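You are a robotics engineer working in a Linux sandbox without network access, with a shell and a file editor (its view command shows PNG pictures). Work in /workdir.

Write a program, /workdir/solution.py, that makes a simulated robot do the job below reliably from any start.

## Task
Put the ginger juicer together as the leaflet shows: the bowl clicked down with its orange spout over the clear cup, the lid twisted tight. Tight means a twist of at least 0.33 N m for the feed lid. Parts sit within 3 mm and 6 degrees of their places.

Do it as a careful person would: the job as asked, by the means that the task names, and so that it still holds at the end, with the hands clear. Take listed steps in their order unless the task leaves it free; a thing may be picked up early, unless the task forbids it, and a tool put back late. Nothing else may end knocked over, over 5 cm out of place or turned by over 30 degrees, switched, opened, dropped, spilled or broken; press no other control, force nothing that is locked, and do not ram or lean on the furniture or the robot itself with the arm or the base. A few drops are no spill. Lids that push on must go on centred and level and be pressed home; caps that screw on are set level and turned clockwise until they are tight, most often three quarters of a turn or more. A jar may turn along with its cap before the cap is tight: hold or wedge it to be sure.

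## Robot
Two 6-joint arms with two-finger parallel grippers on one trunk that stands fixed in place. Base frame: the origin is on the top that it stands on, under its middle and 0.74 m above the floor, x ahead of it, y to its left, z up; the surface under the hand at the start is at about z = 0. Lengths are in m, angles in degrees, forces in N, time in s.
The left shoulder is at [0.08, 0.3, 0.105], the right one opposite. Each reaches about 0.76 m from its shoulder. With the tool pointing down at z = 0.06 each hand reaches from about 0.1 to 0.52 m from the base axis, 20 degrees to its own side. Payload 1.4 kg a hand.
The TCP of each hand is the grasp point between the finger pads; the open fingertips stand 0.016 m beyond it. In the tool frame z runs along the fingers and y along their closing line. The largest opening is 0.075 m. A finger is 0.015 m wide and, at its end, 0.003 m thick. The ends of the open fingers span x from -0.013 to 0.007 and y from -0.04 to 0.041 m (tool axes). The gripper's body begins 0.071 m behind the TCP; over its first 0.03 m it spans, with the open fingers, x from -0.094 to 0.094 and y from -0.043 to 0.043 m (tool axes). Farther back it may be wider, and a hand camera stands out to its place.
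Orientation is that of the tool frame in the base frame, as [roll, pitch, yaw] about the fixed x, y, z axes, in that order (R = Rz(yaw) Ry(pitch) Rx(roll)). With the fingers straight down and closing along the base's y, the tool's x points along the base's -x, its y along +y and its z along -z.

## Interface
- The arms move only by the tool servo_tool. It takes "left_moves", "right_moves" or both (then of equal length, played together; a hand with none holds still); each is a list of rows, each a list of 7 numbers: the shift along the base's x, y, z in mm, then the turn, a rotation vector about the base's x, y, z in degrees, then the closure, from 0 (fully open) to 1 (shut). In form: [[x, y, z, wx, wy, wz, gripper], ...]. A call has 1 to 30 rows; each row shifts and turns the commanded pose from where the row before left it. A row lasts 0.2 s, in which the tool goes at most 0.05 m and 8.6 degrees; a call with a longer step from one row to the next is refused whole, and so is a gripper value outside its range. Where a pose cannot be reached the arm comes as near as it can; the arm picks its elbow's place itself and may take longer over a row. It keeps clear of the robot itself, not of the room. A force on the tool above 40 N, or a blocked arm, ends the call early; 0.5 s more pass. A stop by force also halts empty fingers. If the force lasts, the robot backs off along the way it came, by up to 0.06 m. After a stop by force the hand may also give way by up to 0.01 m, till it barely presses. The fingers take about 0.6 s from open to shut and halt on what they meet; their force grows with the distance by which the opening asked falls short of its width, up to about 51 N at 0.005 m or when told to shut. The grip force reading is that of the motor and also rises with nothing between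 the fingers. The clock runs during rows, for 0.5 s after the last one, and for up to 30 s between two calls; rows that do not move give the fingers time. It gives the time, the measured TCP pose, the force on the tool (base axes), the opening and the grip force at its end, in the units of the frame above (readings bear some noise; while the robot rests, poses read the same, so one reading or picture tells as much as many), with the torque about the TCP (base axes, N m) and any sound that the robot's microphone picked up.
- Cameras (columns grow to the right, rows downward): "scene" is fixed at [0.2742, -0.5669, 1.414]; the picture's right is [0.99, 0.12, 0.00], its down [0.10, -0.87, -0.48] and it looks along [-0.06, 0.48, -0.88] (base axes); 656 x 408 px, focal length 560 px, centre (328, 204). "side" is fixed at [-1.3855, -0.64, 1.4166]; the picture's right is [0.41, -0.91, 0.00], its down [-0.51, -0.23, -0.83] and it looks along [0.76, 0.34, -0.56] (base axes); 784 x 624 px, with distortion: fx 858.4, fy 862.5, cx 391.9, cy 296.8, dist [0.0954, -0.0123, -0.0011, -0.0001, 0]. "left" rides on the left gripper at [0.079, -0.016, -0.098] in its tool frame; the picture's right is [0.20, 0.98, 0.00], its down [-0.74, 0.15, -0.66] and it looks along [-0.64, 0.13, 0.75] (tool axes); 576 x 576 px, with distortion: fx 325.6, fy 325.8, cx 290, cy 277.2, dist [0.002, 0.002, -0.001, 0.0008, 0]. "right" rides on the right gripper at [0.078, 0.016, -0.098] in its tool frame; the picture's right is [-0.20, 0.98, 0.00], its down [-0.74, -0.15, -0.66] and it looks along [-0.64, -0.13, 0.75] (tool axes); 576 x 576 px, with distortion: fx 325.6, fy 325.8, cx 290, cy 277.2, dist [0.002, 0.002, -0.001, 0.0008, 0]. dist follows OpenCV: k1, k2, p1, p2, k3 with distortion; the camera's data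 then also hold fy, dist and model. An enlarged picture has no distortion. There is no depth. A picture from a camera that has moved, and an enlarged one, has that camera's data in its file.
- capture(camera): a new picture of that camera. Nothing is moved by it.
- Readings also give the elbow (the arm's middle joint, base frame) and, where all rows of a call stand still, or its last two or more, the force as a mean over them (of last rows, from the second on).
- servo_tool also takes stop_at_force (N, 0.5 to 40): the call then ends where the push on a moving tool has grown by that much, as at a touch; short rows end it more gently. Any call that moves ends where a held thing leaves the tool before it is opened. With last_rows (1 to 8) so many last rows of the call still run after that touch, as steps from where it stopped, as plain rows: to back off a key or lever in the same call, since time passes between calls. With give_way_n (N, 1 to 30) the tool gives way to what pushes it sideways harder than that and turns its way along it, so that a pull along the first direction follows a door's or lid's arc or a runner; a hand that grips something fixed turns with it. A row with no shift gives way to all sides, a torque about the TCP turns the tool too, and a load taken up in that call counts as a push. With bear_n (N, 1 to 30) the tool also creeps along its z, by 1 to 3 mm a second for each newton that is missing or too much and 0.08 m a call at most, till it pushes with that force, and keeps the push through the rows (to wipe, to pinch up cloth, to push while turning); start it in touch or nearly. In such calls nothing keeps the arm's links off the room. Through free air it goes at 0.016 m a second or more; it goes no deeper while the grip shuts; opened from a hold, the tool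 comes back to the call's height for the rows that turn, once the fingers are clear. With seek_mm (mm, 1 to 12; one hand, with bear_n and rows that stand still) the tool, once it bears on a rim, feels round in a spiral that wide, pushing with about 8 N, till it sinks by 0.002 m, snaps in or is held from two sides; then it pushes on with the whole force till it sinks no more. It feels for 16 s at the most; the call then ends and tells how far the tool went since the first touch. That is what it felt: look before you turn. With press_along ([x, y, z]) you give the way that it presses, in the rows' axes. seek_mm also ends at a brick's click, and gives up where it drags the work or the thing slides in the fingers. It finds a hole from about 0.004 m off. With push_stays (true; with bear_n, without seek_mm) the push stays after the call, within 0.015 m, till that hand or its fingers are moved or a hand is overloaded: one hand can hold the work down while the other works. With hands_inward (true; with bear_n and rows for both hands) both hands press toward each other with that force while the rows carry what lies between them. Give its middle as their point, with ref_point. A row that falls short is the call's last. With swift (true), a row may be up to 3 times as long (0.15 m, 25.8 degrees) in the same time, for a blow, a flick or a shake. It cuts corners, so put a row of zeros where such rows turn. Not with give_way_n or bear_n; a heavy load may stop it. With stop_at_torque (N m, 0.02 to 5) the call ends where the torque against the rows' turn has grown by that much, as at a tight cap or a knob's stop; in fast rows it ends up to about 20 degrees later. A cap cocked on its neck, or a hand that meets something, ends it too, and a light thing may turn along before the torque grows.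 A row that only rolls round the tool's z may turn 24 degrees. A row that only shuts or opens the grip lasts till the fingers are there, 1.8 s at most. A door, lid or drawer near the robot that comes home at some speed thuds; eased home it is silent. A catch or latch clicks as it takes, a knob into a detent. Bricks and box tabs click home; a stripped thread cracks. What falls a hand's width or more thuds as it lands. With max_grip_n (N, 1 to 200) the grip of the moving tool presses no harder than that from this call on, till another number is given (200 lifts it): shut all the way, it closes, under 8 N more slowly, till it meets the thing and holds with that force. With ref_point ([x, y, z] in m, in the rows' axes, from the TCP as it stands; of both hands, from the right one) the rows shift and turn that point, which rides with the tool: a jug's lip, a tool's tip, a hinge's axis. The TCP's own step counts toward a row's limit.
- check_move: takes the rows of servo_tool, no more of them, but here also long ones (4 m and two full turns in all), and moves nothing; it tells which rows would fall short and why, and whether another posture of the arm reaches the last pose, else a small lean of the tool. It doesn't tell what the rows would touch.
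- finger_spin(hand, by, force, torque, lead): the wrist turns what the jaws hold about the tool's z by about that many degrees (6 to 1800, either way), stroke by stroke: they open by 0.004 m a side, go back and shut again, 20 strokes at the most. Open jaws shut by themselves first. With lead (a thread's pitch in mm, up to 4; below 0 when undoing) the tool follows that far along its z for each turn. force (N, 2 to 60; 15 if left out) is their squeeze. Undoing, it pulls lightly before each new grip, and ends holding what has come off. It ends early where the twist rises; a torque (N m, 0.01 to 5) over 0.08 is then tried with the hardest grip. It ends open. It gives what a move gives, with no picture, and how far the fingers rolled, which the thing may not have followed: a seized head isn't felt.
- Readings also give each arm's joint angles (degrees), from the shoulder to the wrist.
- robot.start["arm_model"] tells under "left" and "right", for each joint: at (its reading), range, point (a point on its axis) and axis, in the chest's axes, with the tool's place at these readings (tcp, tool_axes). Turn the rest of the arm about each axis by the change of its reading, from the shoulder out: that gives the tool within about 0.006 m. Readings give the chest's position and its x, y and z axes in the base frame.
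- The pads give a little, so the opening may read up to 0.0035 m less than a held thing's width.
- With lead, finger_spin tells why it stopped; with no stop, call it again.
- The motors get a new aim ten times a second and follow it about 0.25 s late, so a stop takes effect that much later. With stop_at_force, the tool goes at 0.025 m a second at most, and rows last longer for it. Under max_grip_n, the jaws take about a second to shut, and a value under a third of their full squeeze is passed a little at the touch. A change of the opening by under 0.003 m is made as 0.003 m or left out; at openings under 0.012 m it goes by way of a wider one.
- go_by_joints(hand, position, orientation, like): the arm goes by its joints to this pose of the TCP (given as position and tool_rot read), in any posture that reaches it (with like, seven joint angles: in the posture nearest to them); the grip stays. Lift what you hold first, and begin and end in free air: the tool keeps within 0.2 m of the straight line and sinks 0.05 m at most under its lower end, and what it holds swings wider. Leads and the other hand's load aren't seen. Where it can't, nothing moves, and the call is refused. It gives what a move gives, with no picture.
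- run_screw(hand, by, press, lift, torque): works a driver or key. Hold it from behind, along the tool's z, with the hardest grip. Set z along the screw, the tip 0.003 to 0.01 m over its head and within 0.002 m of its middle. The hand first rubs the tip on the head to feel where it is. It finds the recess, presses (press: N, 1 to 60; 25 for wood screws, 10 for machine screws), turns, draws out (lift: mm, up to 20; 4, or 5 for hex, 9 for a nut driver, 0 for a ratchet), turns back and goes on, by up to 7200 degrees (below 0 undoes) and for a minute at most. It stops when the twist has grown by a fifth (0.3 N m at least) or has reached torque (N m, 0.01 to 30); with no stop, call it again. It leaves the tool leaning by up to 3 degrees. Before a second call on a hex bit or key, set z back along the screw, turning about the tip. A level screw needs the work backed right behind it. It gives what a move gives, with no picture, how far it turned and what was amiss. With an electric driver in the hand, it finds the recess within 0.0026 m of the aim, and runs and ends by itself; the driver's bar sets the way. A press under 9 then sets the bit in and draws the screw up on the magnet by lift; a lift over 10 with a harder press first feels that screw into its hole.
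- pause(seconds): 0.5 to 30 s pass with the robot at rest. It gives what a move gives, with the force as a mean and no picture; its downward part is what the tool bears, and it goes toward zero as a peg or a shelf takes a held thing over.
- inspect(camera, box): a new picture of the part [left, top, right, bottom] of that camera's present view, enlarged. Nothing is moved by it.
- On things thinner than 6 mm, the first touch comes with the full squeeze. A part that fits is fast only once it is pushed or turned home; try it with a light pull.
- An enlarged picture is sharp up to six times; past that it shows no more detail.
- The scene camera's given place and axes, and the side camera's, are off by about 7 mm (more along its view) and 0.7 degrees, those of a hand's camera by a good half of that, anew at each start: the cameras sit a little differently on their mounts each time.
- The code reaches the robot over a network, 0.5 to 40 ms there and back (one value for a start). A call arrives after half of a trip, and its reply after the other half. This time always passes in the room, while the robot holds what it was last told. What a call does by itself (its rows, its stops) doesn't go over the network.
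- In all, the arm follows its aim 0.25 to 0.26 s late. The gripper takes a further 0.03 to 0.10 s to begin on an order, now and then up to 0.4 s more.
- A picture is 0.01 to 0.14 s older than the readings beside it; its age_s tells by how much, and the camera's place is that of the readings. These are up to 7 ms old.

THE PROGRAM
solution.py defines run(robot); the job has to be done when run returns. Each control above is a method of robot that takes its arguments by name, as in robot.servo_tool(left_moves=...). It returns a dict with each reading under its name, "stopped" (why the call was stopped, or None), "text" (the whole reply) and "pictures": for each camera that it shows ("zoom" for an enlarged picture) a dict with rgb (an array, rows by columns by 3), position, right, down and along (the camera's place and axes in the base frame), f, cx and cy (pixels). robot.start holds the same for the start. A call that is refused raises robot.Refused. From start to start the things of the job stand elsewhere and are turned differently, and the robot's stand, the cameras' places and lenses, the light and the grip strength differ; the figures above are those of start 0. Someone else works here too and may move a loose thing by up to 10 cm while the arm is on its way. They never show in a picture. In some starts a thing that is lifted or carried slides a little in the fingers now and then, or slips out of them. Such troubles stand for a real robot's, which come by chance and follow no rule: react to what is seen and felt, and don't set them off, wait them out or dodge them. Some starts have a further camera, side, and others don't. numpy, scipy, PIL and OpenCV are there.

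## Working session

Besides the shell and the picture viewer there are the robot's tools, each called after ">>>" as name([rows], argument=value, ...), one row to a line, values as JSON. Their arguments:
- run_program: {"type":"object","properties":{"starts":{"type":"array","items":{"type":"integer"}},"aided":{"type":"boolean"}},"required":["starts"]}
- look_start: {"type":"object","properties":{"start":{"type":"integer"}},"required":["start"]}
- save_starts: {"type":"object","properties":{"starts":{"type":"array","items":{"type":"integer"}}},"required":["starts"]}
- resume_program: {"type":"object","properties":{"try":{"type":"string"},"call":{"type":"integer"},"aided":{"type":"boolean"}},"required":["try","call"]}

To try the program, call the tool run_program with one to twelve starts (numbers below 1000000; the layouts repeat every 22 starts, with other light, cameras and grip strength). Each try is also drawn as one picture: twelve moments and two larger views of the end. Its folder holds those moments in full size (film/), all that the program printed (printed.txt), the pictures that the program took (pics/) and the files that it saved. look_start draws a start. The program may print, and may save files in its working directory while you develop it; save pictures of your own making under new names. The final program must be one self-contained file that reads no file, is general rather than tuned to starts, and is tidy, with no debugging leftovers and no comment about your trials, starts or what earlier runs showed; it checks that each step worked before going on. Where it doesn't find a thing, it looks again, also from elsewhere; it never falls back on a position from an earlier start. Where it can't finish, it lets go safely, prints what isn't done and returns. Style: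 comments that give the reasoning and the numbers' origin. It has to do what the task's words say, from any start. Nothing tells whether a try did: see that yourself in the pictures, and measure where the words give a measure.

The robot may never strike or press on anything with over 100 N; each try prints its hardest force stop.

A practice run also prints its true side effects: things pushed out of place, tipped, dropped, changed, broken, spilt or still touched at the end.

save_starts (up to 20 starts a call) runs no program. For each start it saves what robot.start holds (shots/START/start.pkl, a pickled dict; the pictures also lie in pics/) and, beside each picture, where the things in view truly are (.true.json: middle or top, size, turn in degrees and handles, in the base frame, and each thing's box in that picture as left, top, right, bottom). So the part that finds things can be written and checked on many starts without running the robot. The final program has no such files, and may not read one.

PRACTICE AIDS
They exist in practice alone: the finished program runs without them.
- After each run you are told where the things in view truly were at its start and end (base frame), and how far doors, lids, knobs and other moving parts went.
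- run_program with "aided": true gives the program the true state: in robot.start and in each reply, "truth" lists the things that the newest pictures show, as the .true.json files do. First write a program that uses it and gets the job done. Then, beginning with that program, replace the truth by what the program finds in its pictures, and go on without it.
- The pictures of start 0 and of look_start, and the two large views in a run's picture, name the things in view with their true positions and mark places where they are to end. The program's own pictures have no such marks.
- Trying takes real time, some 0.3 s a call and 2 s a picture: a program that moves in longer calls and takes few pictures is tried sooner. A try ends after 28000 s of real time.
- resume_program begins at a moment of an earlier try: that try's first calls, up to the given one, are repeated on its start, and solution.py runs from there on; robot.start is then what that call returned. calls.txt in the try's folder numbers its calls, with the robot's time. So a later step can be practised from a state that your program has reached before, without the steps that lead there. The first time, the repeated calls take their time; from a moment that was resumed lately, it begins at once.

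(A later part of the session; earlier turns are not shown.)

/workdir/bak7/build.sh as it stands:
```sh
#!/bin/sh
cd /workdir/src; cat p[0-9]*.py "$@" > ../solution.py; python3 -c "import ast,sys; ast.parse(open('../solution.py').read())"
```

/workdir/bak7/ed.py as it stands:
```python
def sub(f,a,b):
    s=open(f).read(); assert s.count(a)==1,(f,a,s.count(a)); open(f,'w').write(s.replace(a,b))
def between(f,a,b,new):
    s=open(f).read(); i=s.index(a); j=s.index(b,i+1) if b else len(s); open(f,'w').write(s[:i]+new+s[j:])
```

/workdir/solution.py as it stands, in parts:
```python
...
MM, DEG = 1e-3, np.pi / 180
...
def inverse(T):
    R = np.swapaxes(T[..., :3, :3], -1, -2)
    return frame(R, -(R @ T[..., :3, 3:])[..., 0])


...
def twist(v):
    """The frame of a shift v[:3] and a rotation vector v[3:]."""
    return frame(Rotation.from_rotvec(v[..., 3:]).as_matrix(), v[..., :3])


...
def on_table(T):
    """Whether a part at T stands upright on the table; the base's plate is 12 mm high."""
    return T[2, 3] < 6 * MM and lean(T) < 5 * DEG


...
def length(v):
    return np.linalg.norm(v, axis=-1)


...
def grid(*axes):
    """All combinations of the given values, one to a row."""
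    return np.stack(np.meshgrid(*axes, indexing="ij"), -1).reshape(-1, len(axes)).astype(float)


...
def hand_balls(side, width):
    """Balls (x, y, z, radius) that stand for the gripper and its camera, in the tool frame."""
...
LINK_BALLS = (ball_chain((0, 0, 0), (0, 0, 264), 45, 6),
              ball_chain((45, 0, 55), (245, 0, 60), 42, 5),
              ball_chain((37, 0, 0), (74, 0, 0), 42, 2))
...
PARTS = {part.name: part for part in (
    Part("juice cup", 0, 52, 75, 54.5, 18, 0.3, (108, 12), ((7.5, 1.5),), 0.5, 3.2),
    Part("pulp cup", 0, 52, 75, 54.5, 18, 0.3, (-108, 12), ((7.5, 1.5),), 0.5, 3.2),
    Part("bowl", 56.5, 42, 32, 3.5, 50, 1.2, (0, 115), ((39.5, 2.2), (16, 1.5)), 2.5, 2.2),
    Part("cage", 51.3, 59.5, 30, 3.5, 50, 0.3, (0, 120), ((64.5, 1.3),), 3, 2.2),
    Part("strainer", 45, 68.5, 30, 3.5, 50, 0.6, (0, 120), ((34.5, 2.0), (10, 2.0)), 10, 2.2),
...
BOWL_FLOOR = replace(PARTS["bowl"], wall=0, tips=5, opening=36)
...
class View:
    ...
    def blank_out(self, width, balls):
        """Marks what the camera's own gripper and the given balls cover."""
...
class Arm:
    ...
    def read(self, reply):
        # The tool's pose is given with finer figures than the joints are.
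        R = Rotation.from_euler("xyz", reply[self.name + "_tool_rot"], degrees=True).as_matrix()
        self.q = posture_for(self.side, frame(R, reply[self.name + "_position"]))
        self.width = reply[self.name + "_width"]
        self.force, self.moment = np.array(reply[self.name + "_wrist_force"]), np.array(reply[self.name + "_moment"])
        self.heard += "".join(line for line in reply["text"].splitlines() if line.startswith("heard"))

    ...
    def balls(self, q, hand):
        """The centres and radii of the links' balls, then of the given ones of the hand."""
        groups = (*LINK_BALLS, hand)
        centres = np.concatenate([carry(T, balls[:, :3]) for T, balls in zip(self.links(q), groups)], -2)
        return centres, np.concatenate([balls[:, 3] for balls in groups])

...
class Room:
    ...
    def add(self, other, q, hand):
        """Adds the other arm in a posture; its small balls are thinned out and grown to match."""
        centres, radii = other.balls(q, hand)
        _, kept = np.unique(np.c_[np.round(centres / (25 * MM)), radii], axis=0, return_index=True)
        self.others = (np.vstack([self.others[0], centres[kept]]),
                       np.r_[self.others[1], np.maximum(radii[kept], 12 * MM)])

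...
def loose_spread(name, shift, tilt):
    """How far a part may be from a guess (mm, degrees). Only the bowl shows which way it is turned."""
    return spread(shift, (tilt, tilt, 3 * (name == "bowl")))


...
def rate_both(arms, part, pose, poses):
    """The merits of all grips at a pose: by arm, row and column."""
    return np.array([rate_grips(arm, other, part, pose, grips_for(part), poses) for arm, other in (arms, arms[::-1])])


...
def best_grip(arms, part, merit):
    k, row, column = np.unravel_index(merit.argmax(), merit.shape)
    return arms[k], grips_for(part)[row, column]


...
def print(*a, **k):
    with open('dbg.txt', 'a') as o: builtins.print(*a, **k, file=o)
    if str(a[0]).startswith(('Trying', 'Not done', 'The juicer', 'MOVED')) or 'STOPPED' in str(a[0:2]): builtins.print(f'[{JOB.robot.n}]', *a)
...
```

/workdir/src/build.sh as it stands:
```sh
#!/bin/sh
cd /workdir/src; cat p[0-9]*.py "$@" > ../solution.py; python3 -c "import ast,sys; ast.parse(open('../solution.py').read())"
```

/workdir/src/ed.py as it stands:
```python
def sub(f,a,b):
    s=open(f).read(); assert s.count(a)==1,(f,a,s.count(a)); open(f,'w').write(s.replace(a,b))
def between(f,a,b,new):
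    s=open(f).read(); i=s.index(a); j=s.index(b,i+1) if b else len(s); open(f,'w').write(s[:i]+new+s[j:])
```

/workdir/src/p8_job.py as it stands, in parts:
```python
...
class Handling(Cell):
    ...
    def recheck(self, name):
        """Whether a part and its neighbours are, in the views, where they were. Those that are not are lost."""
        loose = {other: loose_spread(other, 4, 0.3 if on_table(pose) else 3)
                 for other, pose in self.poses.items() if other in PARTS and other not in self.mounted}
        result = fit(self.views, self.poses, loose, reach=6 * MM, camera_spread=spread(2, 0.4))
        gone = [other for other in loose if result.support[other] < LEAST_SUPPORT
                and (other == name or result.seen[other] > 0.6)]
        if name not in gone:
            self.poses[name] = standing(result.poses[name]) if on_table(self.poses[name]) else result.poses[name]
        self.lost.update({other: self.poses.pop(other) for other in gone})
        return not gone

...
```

```bash
cd /workdir/src; cat p7_cell.py dev.py x3.py dry.py
```

```text
# ---------------------------------------------------------------------------------------------
# The two arms at work
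# ---------------------------------------------------------------------------------------------

def sharpness(camera, points):
    """From 0 to 1: how well things at these points show. The clear cup's thin rims fade beyond 0.35 m."""
    return np.interp(length(camera[..., None, :3, 3] - points), (0.35, 0.7), (1, 0))


class Cell:
    def __init__(self, robot):
        self.robot = robot
        self.arms = [Arm(robot, "left"), Arm(robot, "right")]
        self.poses = {}      # of all that is known and not in a hand
        self.views = []      # of the table, taken since anything on it last moved
        self.sightings = []  # of the base
        self.rng = np.random.default_rng(0)

    def other(self, arm):
        return self.arms[arm is self.arms[0]]

    def room(self, arm):
        """Until the base is found, the arms stay above its height."""
        return Room(arm, self.other(arm), self.poses, DECK if "base" in self.poses else height_of("base") + 10 * MM)

    def travel(self, arm, goal):
        """Goes to a posture by a free way, and creeps the last degrees so as to get there exactly."""
        waypoints = np.vstack([arm.q, self.room(arm).route(goal, self.rng)])
        last = waypoints[-1] - waypoints[-2]
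        waypoints[-1] -= last * min(1.0, 2 * DEG / max(abs(last).max(), 1e-6))
        arm.glide(waypoints[1:], learn=False, rest=0, pace=0.7 if arm.held else 1.0)
        arm.glide([goal], learn=False)
        miss = untwist(inverse(arm.tool(goal)) @ arm.tool())
        if length(miss[:3]) > 20 * MM or length(miss[3:]) > 7 * DEG:
            raise Trouble(f"the {arm.name} arm did not get where it was sent")

    def park(self, arm):
        if abs(arm.q - PARKED).max() > 5 * DEG:
            self.travel(arm, PARKED)

    def park_both(self):
        """One arm may be boxed in by the other; then it goes last."""
        first, second = sorted(self.arms, key=lambda arm: length(arm.q - PARKED))
        with suppress(NoWay):
            self.park(first)
        self.park(second)
        self.park(first)

    def picture(self, arm, point=None, radius=None):
        """The hand camera's whole view, or an enlargement of a ball of this radius about a point."""
        if point is None:
            picture = self.robot.capture(camera=arm.name)["pictures"][arm.name]
        else:
            local = carry(inverse(arm.camera()), point[None])[0]
            size = arm.window.free.shape[0]
            half = np.clip(arm.window.focal[0] * radius * length(local) / local[2] ** 2, size / 8, size / 2)
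            middle = np.clip(arm.window.project(local), half, size - half)
            box = np.r_[middle - half, middle + half].astype(int).tolist()
            picture = self.robot.inspect(camera=arm.name, box=box)["pictures"]["zoom"]
        view, other = View(picture, arm), self.other(arm)
        own = np.column_stack(arm.balls(arm.q, np.zeros((0, 4))))[:len(LINK_BALLS[0])]
        view.blank_out(arm.width, np.vstack([own, np.column_stack(other.balls(other.q, hand_balls(other.side, other.width)))]))
        return view

    def viewpoints(self, arm, targets, distances, elevations, leeway):
        """Random postures from which a target is seen at a distance and an elevation within these ranges.

        The fingers leave the upper half of the picture free. The target is within leeway of its
        middle, which is 24 degrees above the camera's axis. All angles are in degrees.
        """
        count = 60000  # some hundredths of them can be reached
        ranges = np.array([(0, 360), elevations, (0, 360), (24 - leeway / 2, 24 + leeway / 2), (-leeway, leeway)])
        azimuth, elevation, roll, above, beside = self.rng.uniform(*ranges.T * DEG, (count, 5)).T
        R = spin(2, azimuth) @ spin(1, np.pi / 2 + elevation) @ spin(2, roll)
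        places = self.rng.choice(targets, count) - self.rng.uniform(*distances, (count, 1)) * R[:, :, 2]
        postures = arm.posture(frame(R @ spin(0, -above) @ spin(1, beside), places) @ inverse(arm.mount))
        return postures[joint_room(postures) > 6 * DEG]

    def in_sight(self, arm, postures, points):
        """For each posture, which of the points are in the picture and not behind the fingers."""
        local = carry(inverse(arm.camera(postures)), points)
        return arm.window.shows(arm.window.project(local)) & (local[..., 2] > 0.05)

    def best_free(self, arm, postures, merit, room):
        """The numbers of the best 300 or so postures that are free, a long way there counting against them."""
        order = np.argsort(length(postures - arm.q) / (360 * DEG) - merit)
        free = []
        for batch in np.array_split(order, len(order) // 500 + 1):
            if len(free) < 300:
                free += list(batch[room.clearance(postures[batch], arm.hand()) > TRAVEL_MARGIN + 8 * MM])
        return np.array(free, int)

    def go_to_first(self, arm, postures):
        """Goes to the first of the postures to which a way is found."""
        for _ in range(5):
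            if len(postures):
                try:
                    return self.travel(arm, postures[0])
                except NoWay:
                    postures = postures[length(postures - postures[0]) > 40 * DEG]
        raise NoWay(f"no place for the {arm.name} camera to look from")

    def look_over(self, arm, target=None, area=TABLE):
        """One more picture of the table, unlike the earlier ones and of what they missed."""
        cells, covered = self.coverage(area)
        if target is None:
            targets = self.rng.choice(cells, 30, p=0.3 ** covered / (0.3 ** covered).sum())
        else:
            targets = [target + 0.06 * UP]
        postures = self.viewpoints(arm, targets, (0.28, 0.46), (28, 80), 8)
        gain = (self.in_sight(arm, postures, cells) * sharpness(arm.camera(postures), cells)) @ 0.4 ** covered
        novelty = np.min([np.full(len(postures), 70 * DEG)]
                         + [length(postures - view.q) for view in self.views if view.arm is arm], axis=0)
        merit = gain / max(gain.max(initial=0), 1e-6) + novelty / (50 * DEG)
        self.go_to_first(arm, postures[self.best_free(arm, postures, merit, self.room(arm))])
        self.views.append(self.picture(arm))
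        return self.views[-1]

    def coverage(self, area):
        """Points over the table, and in how many of the views each shows well."""
        cells = grid(*(np.arange(low + 0.03, high, 0.05) for low, high in area.T), [0.04])
        cells = cells[Room.distance(cells, Room.bulk_of({})) > 30 * MM]
        if "base" in self.poses:
            cells = cells[length(cells - self.poses["base"][:3, 3]) > 0.1]
        covered = np.zeros(len(cells))
        for view in self.views:
            shown = view.shows(view.project(carry(inverse(view.camera), cells)))
            if "base" in self.poses:
                near = carry(inverse(self.poses["base"]), np.vstack([cells, view.camera[:3, 3]]))
                shown &= ~MOTOR.hides(near[:-1], near[-1])
            covered += shown * sharpness(view.camera, cells)
        return cells, covered

    def learn(self, arm):
        """Learns an arm's errors from seven sightings of the base, in postures as unlike as may be."""
        for y in np.tile([0.05, 0.2, -0.15, 0.0, 0.35, -0.3], 2) * arm.side:
            count = sum(view.arm is arm for view, _, _ in self.sightings)
            if count == 7:
                return
            known = "base" in self.poses
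            target = self.poses["base"][:3, 3] if known else np.array([0.3, y, 0])
            view = self.look_over(arm, target)
            if count == 0:
                arm.mount = find_mount([arm.window, view], FULL_WIDTH)
            sighting = sight_base(view, around(target, 0.05 if count else 0.1) if known else TABLE)
            if sighting:
                self.sightings.append((view, *sighting))
                self.poses["base"] = calibrate(self.arms, self.sightings)
        if count < 5:
            raise Trouble(f"the base is not to be made out with the {arm.name} camera")

    def survey(self):
        """Lifts the hands, learns the arms' errors and looks over the whole table."""
        for arm in self.arms:
            if not self.views:
                # The hands start low. They can only rise if the fingers swing outward as they go.
                start = arm.tool()[:3, 3]
                arm.take_stock(self.robot.pause(seconds=0.5))
                arm.play(arm.line(frame(tool_axes(0, 25 * DEG), (start[0] - 0.04, start[1], 0.25))))
        for arm in self.arms:
            self.park(self.other(arm))
            self.learn(arm)
            for _ in range(3):
                self.look_over(arm)
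        # The base's own frame has the orange ring on its +x side.
        ring = np.array([RING_OFFSET, 0, 16 * MM]) + 30 * MM * spin(2, TURNS)[:, :, 0]
        base = facing_orange(self.views, self.poses["base"], ring)
        if base is not None:
            self.poses["base"] = base
        return base is not None

    def seek(self, name, area, fallen=False):
        """Finds a thing in the views; takes more of them, with either arm and ever wider, until it shows."""
        near, far = sorted(self.arms, key=lambda arm: length(foot(arm.side)[:2] - area.mean(0)))
        for attempt, arm in enumerate((near, far, near, far, near, far, None)):
            pose = find(self.views, name, self.poses, area, fallen) if len(self.views) > 2 else None
            if pose is not None:
                self.poses[name] = pose
                return
            if arm is None:
                self.views = []  # it may have been moved between them, so the next search starts afresh
                raise Trouble(f"the {name} is not to be seen")
            if attempt == 2 and name in PARTS:
                area = TABLE
            self.park(self.other(arm))
            with suppress(NoWay):  # close to its own foot, an arm has few places to look from
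                for _ in range(3):
                    self.look_over(arm, area=area)
                if fallen and attempt:
                    self.look_over(arm, place_of(name, self.poses["base"])[:3, 3])


# ======================================= DEV ==========================================
import pickle, time, os, sys
np.set_printoptions(precision=2, suppress=True, linewidth=200)
NAMES={'pulp cup':'pulp cup','juice cup':'juice cup','wiper cage':'cage','cone strainer':'strainer','juicer auger':'auger','juicer pusher':'pusher','juicer bowl':'bowl','feed lid':'lid','juicer base':'base'}
class Spy:
    def __init__(s, robot, n=0): s.robot, s.start, s.n, s.truth, s.last = robot, robot.start, n, {}, None
    def __getattr__(s, k):
        f = getattr(s.robot, k)
        if not callable(f) or k == 'Refused': return f
        def call(**kw):
            if time.process_time() > 1300: raise RuntimeError('dev time limit')
            r = f(**kw); s.n += 1; s.last = r if 'left_position' in r else s.last
            with open('log.txt', 'a') as o:
                o.write(f"--- {s.n} {k} " + ' '.join(f"{a}={len(b) if a.endswith('moves') else b}" for a, b in kw.items()) + ' by ' + '<'.join(sys._getframe(i).f_code.co_name for i in range(1, 5)) + '\n')
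                if k not in ('capture', 'inspect'):
                    o.write('\n'.join(l for l in r['text'].splitlines() if not l.startswith(('chest', 'left_elbow', 'right_elbow', 'truth'))) + '\n')
            for t in r.get('truth') or ():
                nm = NAMES.get(t['name'], t['name']); old = s.truth.get(nm)
                if old and JOB and nm not in s.__dict__.setdefault('handled', set()) | {a.held and a.held.name for a in JOB.arms} and length(np.subtract(old[1]['centre'], t['centre'])) > .004:
                    print(f"MOVED {nm} between {old[0]} and {s.n}: {old[1]['centre']} -> {t['centre']} tilt {t['tilt']} mounted {nm in JOB.mounted}")
                s.truth[nm] = (s.n, t)
                if JOB and nm not in {a.held and a.held.name for a in JOB.arms}: s.__dict__.setdefault('handled', set()).discard(nm)
            if JOB: s.__dict__.setdefault('handled', set()).update(a.held and a.held.name for a in JOB.arms)
            if r.get('stopped'): print(f'  [{s.n}] STOPPED', r['stopped'])
            for line in r['text'].splitlines():
                if any(w in line.lower() for w in ('sound', 'click', 'thud', 'crack', 'heard')): print(f'  [{s.n}] {line}')
            return r
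        return call
def dots(im, uv, c=(255, 0, 255), r=6):
    for p in uv: cv2.circle(im, (int(p[0] * 8), int(p[1] * 8)), r, c, -1, cv2.LINE_AA, 3)
def overlay(v, poses, names, step=0.005):
    im = np.ascontiguousarray(v.image[..., ::-1].clip(0, 255).astype(np.uint8))
    for n, c in zip(names, [(255, 0, 255), (255, 255, 0), (0, 255, 0), (0, 255, 255), (0, 0, 255), (255, 0, 0)] * 3):
        P, *_ = outline(n, poses, v.camera, step); uv = v.project(carry(inverse(v.camera) @ poses[n], P)); dots(im, uv[v.shows(uv)], c)
    return im
JOB = None; KEEP = True
def rel(T):
    """pose relative to base in world-like axes, mm / deg"""
    b = JOB.poses['base']; R = spin(2, heading(b) + np.pi / 2); p = R.T @ (T - b)[:3, 3]; z = R.T @ T[:3, 2]
    return f"({p[0]/MM:.1f},{p[1]/MM:.1f},{p[2]/MM:.1f}) lean({z[0]/DEG:.1f},{z[1]/DEG:.1f}) yaw {wrap(heading(T)-heading(b))/DEG:.1f}"
def true_rel(name):
    tr = JOB.robot.truth
    if name not in tr or 'base' not in tr: return ''
    n, t = tr[name]; b = tr['base'][1]
    return f"| true[{n}] ({(t['centre'][0]-b['centre'][0])/MM:.0f},{(t['centre'][1]-b['centre'][1])/MM:.0f},{t['foot_top_z'][0]/MM:.0f}..{t['foot_top_z'][1]/MM:.0f}) tilt {t['tilt']} yaw {wrap((t['yaw']-b['yaw'])*DEG)/DEG:.0f}"
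_fit = fit
def fit(views, poses, loose, anchors=(), **k):
    r = _fit(views, poses, loose, anchors, **k)
    callers = [sys._getframe(i).f_code.co_name for i in (1, 2, 3, 4)]; caller = next(c for c in callers if c not in ('<listcomp>', 'measure', '<genexpr>'))
    if caller not in ('refined', 'find', 'fits', 'seek') and JOB:
        n = JOB.robot.n
        for name in loose:
            if name not in BULK or (len(loose) > 1 and r.seen[name] < 0.3): continue
            d = untwist(inverse(poses[name]) @ r.poses[name])
            print(f"  [{n}] {caller} {name} {rel(r.poses[name])} sup {r.support[name]:.2f}/{r.seen[name]:.1f} moved {length(d[:3])/MM:.1f}mm {length(d[3:])/DEG:.1f}d",
                  ' '.join(f"{a}:{r.support[a]:.2f}/{r.seen[a]:.1f}" for a in anchors), true_rel(name))
        cv2.imwrite(f'fit_{n:04d}.jpg', np.hstack([overlay(v, r.poses, [*loose, *anchors]) for v in views[-3:]]))
        if KEEP and caller in ('watch', 'sits') and 'lid' in loose:
            pickle.dump(dict(views=[pack(v) for v in views],
                             poses=poses, loose=loose, anchors=anchors, k=k, arms=[(a.errors, a.mount) for a in JOB.arms], result=r.poses, truth=dict(JOB.robot.truth)), open(f'fit_{n:04d}.pkl', 'wb'))
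    return r
_find = find
def pack(v): return dict(arm=v.arm.name, q=v.q, image=v.image.astype(np.float16), focal=v.focal, centre=v.centre, distortion=v.distortion, free=np.packbits(v.free))
def find(views, name, known, area, fallen=False):
    p = _find(views, name, known, area, fallen)
    if p is None or fallen:
        pickle.dump(dict(views=[pack(v) for v in views], poses=known, name=name, area=area, arms=[(a.errors, a.mount) for a in JOB.arms], truth=dict(JOB.robot.truth)), open(f'find_{JOB.robot.n:04d}.pkl', 'wb'))
    print(('MOVED: ' if fallen else '') + f'  [{JOB.robot.n}] find {name} in {len(views)} views:', 'NONE' if p is None else rel(p), true_rel(name))
    return p
_play = Arm.play
def play(self, commands, *a, **k):
    with open('log.txt', 'a') as o: o.write(f"=== play {self.name} from {self.command / DEG} via {len(commands)}: " + ' '.join(str(np.round(c / DEG, 1)) for c in list(commands)[-4:]) + '\n')
    return _play(self, commands, *a, **k)
Arm.play = play
_glide = Arm.glide
def glide(self, postures, *a, **k):
    reply = _glide(self, postures, *a, **k)
    d = (self.tool() - self.tool(postures[-1]))[:3, 3] / MM
    with open('log.txt', 'a') as o: o.write(f"=== MISS {self.name} {self.held and self.held.name} {(self.q - postures[-1]) / DEG} mm {d} lead {self.lead.ravel() / DEG}\n")
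    return reply
Arm.glide = glide
def checkpoint(label, **extra):
    j = JOB; n = j.robot.n
    arms = [{k: v for k, v in vars(a).items() if k not in ('robot', 'window', 'held')} for a in j.arms]
    pickle.dump(dict(n=n, arms=arms, job={k: v for k, v in vars(j).items() if k not in ('robot', 'arms', 'views', 'sightings')}, packed=[pack(v) for v in j.views] if len(j.views) > 10 else [], truth=j.robot.truth, extra=extra), open(f'state_{n}.pkl', 'wb'))
    print(f'== checkpoint {label}: call {n}')
def begin(robot, state=None):
    global JOB
    spy = Spy(robot); extra = {}
    if state:
        spy.start = dict(robot.start)
        if len(spy.start.get('pictures') or {}) < 2 or 'left' not in spy.start['pictures'] or 'right' not in spy.start['pictures']:
            spy.start['pictures'] = pickle.load(open('/workdir/shots/0/start.pkl', 'rb'))['pictures']
        if 'left_position' not in spy.start: spy.start.update({k: v for k, v in robot.pause(seconds=0.5).items() if k != 'pictures'}); spy.n += 1
    JOB = Job(spy)
    if state:
        D = pickle.load(open(state, 'rb')); spy.n += D['n']; spy.truth = D['truth']; vars(JOB).update(D['job']); extra = D['extra']
        for a, d in zip(JOB.arms, D['arms']): vars(a).update(d)
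        for d in D.get('packed', ()):
            v = View.__new__(View); v.__dict__.update(d); v.arm = JOB.arms[d['arm'] == 'right']; v.image = d['image'].astype(np.float32)
            v.free = np.unpackbits(d['free'])[:v.image[..., 0].size].reshape(v.image.shape[:2]); v.fields = {}; JOB.views.append(v)
    return JOB, extra
def force(arm):
    r = JOB.robot.last
    return f"F {np.array(r[arm.name+'_wrist_force'])} M {np.array(r[arm.name+'_moment'])} w {arm.width/MM:.1f} g {r[arm.name+'_finger_force']}"
import builtins, traceback
def print(*a, **k):
    with open('dbg.txt', 'a') as o: builtins.print(*a, **k, file=o)
    if str(a[0]).startswith(('Trying', 'Not done', 'The juicer', 'MOVED')) or 'STOPPED' in str(a[0:2]): builtins.print(f'[{JOB.robot.n}]', *a)
_co = Job.carry_out
def carry_out(self, text, step):
    if text in getattr(self, 'did', ()): return True
    r = _co(self, text, step)
    if r and 'clear' not in text: self.did = getattr(self, 'did', ()) + (text,)
    if 'base' in text: pickle.dump(dict(views=[pack(v) for v in self.views], poses=self.poses, arms=[(a.errors, a.mount) for a in JOB.arms], truth=dict(JOB.robot.truth)), open('survey.pkl', 'wb'))
    checkpoint(text + f' cpu {time.process_time():.0f}'); return r
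Job.carry_out = carry_out
_run = run
def run(robot):
    global Job
    job, extra = begin(robot, STATE); J = Job
    job.__class__ = J; Job = lambda robot: job
    try: _run(robot)
    except Exception as e:
        print(traceback.format_exc()); builtins.print('CRASH', repr(e))
    finally: Job = J
"""kinematic dry run of the whole job with the truth for eyes"""
from dv import *
import solution as S, builtins
st=pickle.load(open('../shots/0/start.pkl','rb'))
S.print=lambda *a,**k: LOG.append(' '.join(map(str,a))) if str(a[0]).startswith(('TROUBLE','Trying')) else None
def glide(self,postures,**k):
    self.q=np.array(postures[-1]); self.command=self.q.copy(); COUNT[0]+=1
    if k.get('push',0)>20: self.heard+='snap'
    self.moment=np.array([0,0,(COUNT[1]>20)*.8]); COUNT[1]+=k.get('push',0)==3
Arm.glide=glide; Arm.play=lambda s,c,*a,**k: glide(s,c) if len(c) else None
def open_to(s,w): s.width=w; s.closure=1-w/FULL_WIDTH
def shut(s,f): s.width=s.held.width*MM; s.closure=1
Arm.open_to=open_to; Arm.shut=shut
Job.settle=lambda s:None; Job.picture=lambda s,*a:None
class One(dict):
    def __missing__(s,k): return 1.0
S.fit=lambda views,poses,loose,*a,**k: Fit(poses,One(),One(),{})
S.scan=lambda v,n,p,m,b: np.ones(len(m))
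Job.meet_hexagon=lambda s,arm,t:t
_po=Job.post_observer
def po(s,arm,part,target,tools):
    r=_po(s,arm,part,target,tools)
    if r is None: OUT.append('NO OBSERVER'); return r
    o=s.other(arm); mouth=raised(target,part.gates[0][0]*MM); way=(o.camera()-mouth)[:3,3]
    ring=BULK[part.name][:,3].max()*spin(2,TURNS[::3])[:,:,0]; pts=np.vstack([carry(mouth,ring+z*UP) for z in (-.04,0,.04)])
    own=unit((arm.camera()-target)[:2,3])
    OUT.append(f"{part.name[:4]} {arm.name[0]} d{length(way):.2f} e{np.arcsin(unit(way)[2])/DEG:.0f} a{np.arccos(unit(way[:2])@own)/DEG:.0f} s{s.in_sight(o,o.q[None],pts).mean():.1f}")
    return r
Job.post_observer=po
seed=int(sys.argv[1])
for s in map(int,sys.argv[2:]) if sys.argv[2:] else range(20):
    job=Job(Fake(st)); LOG=[]; OUT=[]; COUNT=[0,0]; t=time.time(); rng=np.random.default_rng(seed*100+s); job.rng=rng
    for a in job.arms: a.q=PARKED.copy(); a.errors=rng.normal(size=18)*ERROR_SIZES*.7
    job.poses=truth(s); job.survey=lambda:True
    steps=list(job.steps())
    while steps and job.carry_out(*steps[0]): steps.pop(0)
    left=[t for t,_ in steps]
    builtins.print(s,'LEFT',left,f'{time.time()-t:.0f}s',' | '.join(OUT)); [builtins.print('    ',l) for l in LOG]; sys.stdout.flush()
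```

```bash
cd /workdir/src; ./build.sh; (timeout 560 python3 dry.py 11 0 1 2 3 4 5 6 7 8 9 > /tmp/dryA.txt 2>&1 &); timeout 560 python3 dry.py 11 10 11 12 13 14 15 16 17 18 19 > /tmp/dryB.txt 2>&1; sleep 15; cut -c1-60 /tmp/dryA.txt /tmp/dryB.txt; grep -n "lid" ../runs/041_start96/dbg.txt | sed -n 1,30p | cut -c1-200
```

```text
0 LEFT [] 17s juic r d0.35 e42 a75 s1.0 | pulp l d0.36 e25 a
1 LEFT [] 12s juic r d0.36 e39 a94 s1.0 | pulp l d0.37 e35 a
2 LEFT [] 13s juic r d0.38 e39 a85 s1.0 | pulp l d0.34 e29 a
3 LEFT [] 11s juic r d0.35 e41 a93 s1.0 | pulp l d0.32 e26 a
4 LEFT [] 15s juic r d0.34 e34 a90 s1.0 | pulp l d0.31 e27 a
5 LEFT [] 10s juic r d0.40 e37 a101 s1.0 | pulp l d0.33 e25 
6 LEFT [] 11s juic r d0.36 e37 a89 s1.0 | pulp l d0.36 e29 a
7 LEFT [] 11s juic r d0.33 e40 a90 s1.0 | pulp l d0.34 e36 a
8 LEFT [] 10s juic r d0.35 e34 a99 s1.0 | pulp l d0.36 e35 a
9 LEFT [] 11s juic r d0.33 e34 a114 s1.0 | pulp l d0.36 e41 
10 LEFT [] 18s juic r d0.35 e37 a102 s1.0 | pulp l d0.38 e39
11 LEFT [] 12s juic r d0.34 e37 a103 s1.0 | pulp l d0.36 e34
12 LEFT [] 10s juic r d0.37 e26 a91 s1.0 | pulp l d0.32 e33 
13 LEFT [] 17s juic r d0.36 e40 a89 s1.0 | pulp l d0.30 e29 
14 LEFT [] 11s juic r d0.31 e26 a123 s1.0 | pulp l d0.34 e35
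15 LEFT [] 10s juic r d0.35 e34 a86 s1.0 | pulp l d0.35 e34 
16 LEFT [] 10s juic r d0.34 e35 a65 s1.0 | pulp l d0.33 e39 
17 LEFT [] 24s juic r d0.38 e37 a111 s1.0 | pulp l d0.35 e36
     Trying to set the juice cup in its place: no free way f
18 LEFT [] 15s juic r d0.37 e39 a87 s0.9 | pulp l d0.36 e40 
19 LEFT [] 11s juic r d0.40 e39 a72 s1.0 | pulp l d0.33 e36 
3:  [75] find lid in 20 views: (102.4,-362.0,0.2) lean(0.0,0.0) yaw 91.1 | true[75] (104,-361,0..100) tilt 0 yaw -111
30:  [125] look_again lid (102.1,-362.5,1.3) lean(0.0,0.0) yaw 91.1 sup 0.62/0.3 moved 1.2mm 0.0d  | true[125] (104,-361,0..100) tilt 0 yaw -111
41:  [159] look_again lid (103.1,-362.6,1.3) lean(0.0,0.0) yaw 91.1 sup 0.50/1.0 moved 1.4mm 0.0d  | true[159] (104,-361,0..100) tilt 0 yaw -111
56:  [205] look_again lid (102.0,-362.0,0.8) lean(-0.0,0.0) yaw 91.1 sup 0.22/0.9 moved 0.7mm 0.0d  | true[205] (104,-361,0..100) tilt 0 yaw -111
79:  [265] look_again lid (100.4,-362.9,0.7) lean(-0.0,-0.0) yaw 91.1 sup 0.13/0.7 moved 2.2mm 0.0d  | true[265] (104,-361,0..100) tilt 0 yaw -111
81:MOVED:   [276] find lid in 4 views: (102.1,-361.0,0.1) lean(-0.0,0.0) yaw 91.1 | true[276] (104,-361,0..100) tilt 0 yaw -111
84:  [282] look_again lid (102.5,-360.7,-0.7) lean(0.0,0.0) yaw 91.1 sup 0.07/0.4 moved 0.9mm 0.0d  | true[282] (104,-361,0..100) tilt 0 yaw -111
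109:  [359] look_again lid (102.4,-362.2,-0.0) lean(0.0,0.1) yaw 91.1 sup 0.76/1.0 moved 1.2mm 0.1d  | true[359] (104,-361,0..100) tilt 0 yaw -111
148:PLAN lid right 50 None
149:  [491] look_again lid (102.4,-360.4,0.5) lean(-0.1,0.1) yaw 91.1 sup 0.86/1.0 moved 0.8mm 0.2d  | true[491] (104,-361,0..100) tilt 0 yaw -111
150:  [497] reach lid (102.3,-363.8,0.5) lean(-0.3,0.4) yaw 91.1 sup 0.70/0.7 moved 3.4mm 0.5d  | true[497] (104,-361,0..100) tilt 0 yaw -111
151:  [502] watch lid (102.1,-361.2,129.2) lean(-0.1,0.2) yaw 91.2 sup 0.70/0.7 moved 1.7mm 0.3d  | true[502] (104,-360,128..229) tilt 0 yaw -111
153:MOVED: let lid slip at (137.2,-334.4,200.9) lean(-1.5,0.5) yaw 94.4, width now 0.0
154:Trying to set the lid in its place: the right arm was stopped: injected slip.
155:MOVED:   [519] find lid in 3 views: (96.8,-357.2,0.1) lean(-0.0,0.0) yaw 91.1 | true[519] (99,-357,0..100) tilt 0 yaw -111
156:PLAN lid right 50 None
157:  [525] look_again lid (97.3,-356.2,0.5) lean(-0.1,0.1) yaw 91.1 sup 0.86/1.0 moved 1.2mm 0.2d  | true[525] (99,-357,0..100) tilt 0 yaw -111
158:  [531] reach lid (97.6,-357.6,0.4) lean(-0.3,0.4) yaw 91.1 sup 0.71/0.6 moved 1.4mm 0.5d  | true[531] (99,-357,0..100) tilt 0 yaw -111
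159:  [536] watch lid (97.5,-358.9,129.9) lean(-0.2,0.3) yaw 91.1 sup 0.69/0.7 moved 1.9mm 0.1d  | true[536] (99,-358,129..229) tilt 0 yaw -111
160:  [542] watch lid (-0.1,-0.6,234.6) lean(0.0,0.4) yaw 120.2 sup 0.33/0.7 moved 0.1mm 0.1d  | true[542] (1,0,233..335) tilt 1 yaw -82
161:  [547] watch lid (0.1,-0.3,195.2) lean(0.4,0.4) yaw 120.2 sup 0.56/1.6 moved 0.9mm 0.3d base:0.56/0.4 bowl:0.33/1.0 cage:0.45/1.0 | true[547] (1,0,194..297) tilt 1 yaw -82
162:  [552] watch lid (-0.0,-0.0,182.1) lean(0.1,-0.0) yaw 120.1 sup 0.60/1.6 moved 0.5mm 0.2d base:0.58/0.4 bowl:0.24/0.9 cage:0.41/1.0 | true[552] (0,0,181..283) tilt 0 yaw -82
163:GATE lid 0 0.1
164:  [558] sits lid (-0.1,-0.1,175.1) lean(-0.1,-0.2) yaw 120.0 sup 0.63/1.6 moved 0.2mm 0.3d base:0.57/0.4 bowl:0.23/0.9 cage:0.39/1.0 | true[558] (0,0,175..275) tilt 0 yaw -82
165:  [558] sits lid (-0.1,-0.0,175.2) lean(-0.1,-0.2) yaw 120.1 sup 0.62/1.6 moved 6.9mm 0.3d base:0.58/0.4 bowl:0.22/0.9 cage:0.40/1.0 | true[558] (0,0,175..275) tilt 0 yaw -82
166:SITS lid 0.6053939993567308 0.10869838988147862 0.26309288895799526 0.6323331856712938
167:== checkpoint set the lid in its place cpu 190: call 558
193:  [605] sits lid (-0.2,0.1,171.3) lean(-0.2,-0.0) yaw 0.0 sup 0.46/1.5 moved 0.3mm 0.2d base:0.51/0.3 bowl:0.22/1.0 cage:0.39/1.0 | true[605] (0,0,171..271) tilt 0 yaw -172
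194:  [605] sits lid (-0.2,0.2,171.4) lean(-0.2,-0.0) yaw 108.3 sup 0.46/1.5 moved 3.7mm 0.4d base:0.51/0.3 bowl:0.22/1.0 cage:0.39/1.0 | true[605] (0,0,171..271) tilt 0 yaw -172
195:SITS lid 0.4626114136186446 -0.18754689655220425 0.16825179557054987 0.4597777771220296
```

View /workdir/runs/041_start96/fit_0265.jpg

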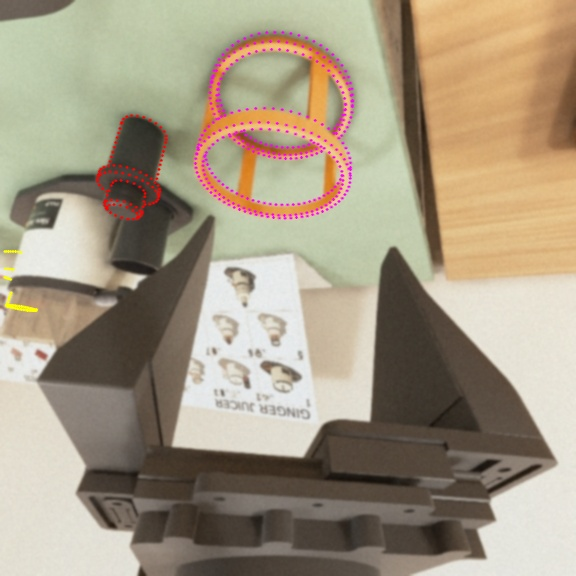

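```bash
cd /workdir/src; grep -A2 "^17" /tmp/dryB.txt | cut -c1-400; cat > /tmp/e.py <<'EOF'
from ed import *
sub('p8_job.py', '''        loose = {other: loose_spread(other, 4, 0.3 if on_table(pose) else 3)
                 for other, pose in self.poses.items() if other in PARTS and other not in self.mounted}
''', '''        # A move of 0.1 m can bring a thing within the hand's 0.15 m only from 0.25 m off.
        loose = {other: loose_spread(other, 4, 0.3 if on_table(pose) else 3) for other, pose in self.poses.items()
                 if other in PARTS and other not in self.mounted and length((pose - self.poses[name])[:3, 3]) < 0.25}
''')
EOF
PYTHONPATH=. python3 /tmp/e.py; cat > final.sh <<'EOF'
#!/bin/sh
cd /workdir/src; cat p[0-9]*.py | grep -v '#DEV' > ../solution.py; python3 -c "import ast; ast.parse(open('../solution.py').read())"; wc ../solution.py
EOF
chmod +x final.sh; ./final.sh; awk 'length > 120 {print FILENAME": "FNR": "length}' ../solution.py; python3 -m pyflakes ../solution.py 2>&1 | head; grep -n "print(" ../solution.py
```

```text
17 LEFT [] 24s juic r d0.38 e37 a111 s1.0 | pulp l d0.35 e36 a73 s1.0 | bowl l d0.32 e22 a77 s1.0 | cage l d0.28 e19 a89 s1.0 | stra l d0.30 e20 a87 s1.0 | auge l d0.26 e21 a67 s1.0 | lid l d0.27 e16 a85 s1.0 | lid r d0.26 e14 a91 s1.0 | push r d0.23 e18 a73 s1.0
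     Trying to set the juice cup in its place: no free way for the left arm.
18 LEFT [] 15s juic r d0.37 e39 a87 s0.9 | pulp l d0.36 e40 a82 s1.0 | bowl l d0.30 e20 a89 s1.0 | cage l d0.31 e15 a60 s1.0 | stra l d0.27 e12 a66 s1.0 | auge l d0.26 e18 a61 s1.0 | lid l d0.40 e18 a97 s1.0 | lid r d0.26 e19 a98 s1.0 | push l d0.24 e20 a84 s1.0
  1957  13482 102517 ../solution.py
../solution.py: 1151: 122
../solution.py: 1394: 127
../solution.py: 1613: 123
../solution.py: 1840: 122
python3.13: No module named pyflakes
1946:                print(f"Trying to {text}: {trouble}.")
1957:    print("Not done: " + "; ".join(text for text, _ in steps) + "." if steps else "The juicer is put together.")
```

```bash
cd /workdir/src; for n in 1151 1394 1613 1840; do sed -n ${n}p ../solution.py; done; cat > unused.py <<'EOF'
import ast,re,collections
s=open('../solution.py').read(); t=ast.parse(s)
defs=set()
for n in ast.walk(t):
    if isinstance(n,(ast.FunctionDef,ast.ClassDef)): defs.add(n.name)
for n in t.body:
    if isinstance(n,ast.Assign):
        for x in ast.walk(n.targets[0]):
            if isinstance(x,ast.Name): defs.add(x.id)
    if isinstance(n,(ast.Import,ast.ImportFrom)):
        for a in n.names: defs.add(a.asname or a.name)
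uses=collections.Counter()
for n in ast.walk(t):
    if isinstance(n,ast.Name) and isinstance(n.ctx,ast.Load): uses[n.id]+=1
    if isinstance(n,ast.Attribute) and isinstance(n.ctx,ast.Load): uses[n.attr]+=1
print('unused',[d for d in defs if not uses[d]])
st={n.attr for n in ast.walk(t) if isinstance(n,ast.Attribute) and isinstance(n.ctx,ast.Store)}
print('attrs never read',[a for a in st if not uses[a]])
for f in ast.walk(t):
    if isinstance(f,ast.FunctionDef):
        stored={x.id for x in ast.walk(f) if isinstance(x,ast.Name) and isinstance(x.ctx,ast.Store)}|{a.arg for a in f.args.args}
        loaded={x.id for x in ast.walk(f) if isinstance(x,ast.Name) and isinstance(x.ctx,ast.Load)}
        u=stored-loaded-{'_','self'}
        if u: print(f.name,u)
EOF
python3 unused.py
```

```text
    leans = collar @ twist(np.c_[np.zeros((75, 3)), grid(*[np.arange(-6, 7, 3)] * 2, [-3, 0, 3]) * DEG]) @ inverse(collar)
        view.blank_out(arm.width, np.vstack([own, np.column_stack(other.balls(other.q, hand_balls(other.side, other.width)))]))
        gauges = [other for other in ("base", "bowl", "cage", "lid") if other != name and other in ("base", *self.mounted)]
            arm, grip = best_grip(self.arms, BOWL_FLOOR, rate_both(self.arms, BOWL_FLOOR, self.poses["bowl"], self.poses))
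unused ['run']
attrs never read []
hides {'eye'}
```

```bash
cd /workdir/src; cat > /tmp/e.py <<'EOF'
from ed import *
sub('p5_scene.py', '''    leans = collar @ twist(np.c_[np.zeros((75, 3)), grid(*[np.arange(-6, 7, 3)] * 2, [-3, 0, 3]) * DEG]) @ inverse(collar)
''', '''    angles = np.arange(-6, 7, 3) * DEG
    leans = collar @ twist(grid([0], [0], [0], angles, angles, angles[1:-1])) @ inverse(collar)
''')
sub('p7_cell.py', '''        own = np.column_stack(arm.balls(arm.q, np.zeros((0, 4))))[:len(LINK_BALLS[0])]
        view.blank_out(arm.width, np.vstack([own, np.column_stack(other.balls(other.q, hand_balls(other.side, other.width)))]))
''', '''        upper_arm = np.column_stack(arm.balls(arm.q, np.zeros((0, 4))))[:len(LINK_BALLS[0])]
        other_arm = np.column_stack(other.balls(other.q, hand_balls(other.side, other.width)))
        view.blank_out(arm.width, np.vstack([upper_arm, other_arm]))
''')
sub('p8_job.py', '''        gauges = [other for other in ("base", "bowl", "cage", "lid") if other != name and other in ("base", *self.mounted)]
''', '''        gauges = ["base"] + [other for other in ("bowl", "cage", "lid") if other != name and other in self.mounted]
''')
sub('p9_job.py', '''            arm, grip = best_grip(self.arms, BOWL_FLOOR, rate_both(self.arms, BOWL_FLOOR, self.poses["bowl"], self.poses))
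''', '''            merit = rate_both(self.arms, BOWL_FLOOR, self.poses["bowl"], self.poses)
            arm, grip = best_grip(self.arms, BOWL_FLOOR, merit)
''')
EOF
PYTHONPATH=. python3 /tmp/e.py; ./final.sh; awk 'length > 120 {print FILENAME": "FNR": "length}' ../solution.py; mkdir -p ../bak8; cp p*.py ../bak8/; cp ../solution.py ../bak8/solution_final.py
```

```text
  1960  13489 102589 ../solution.py
```

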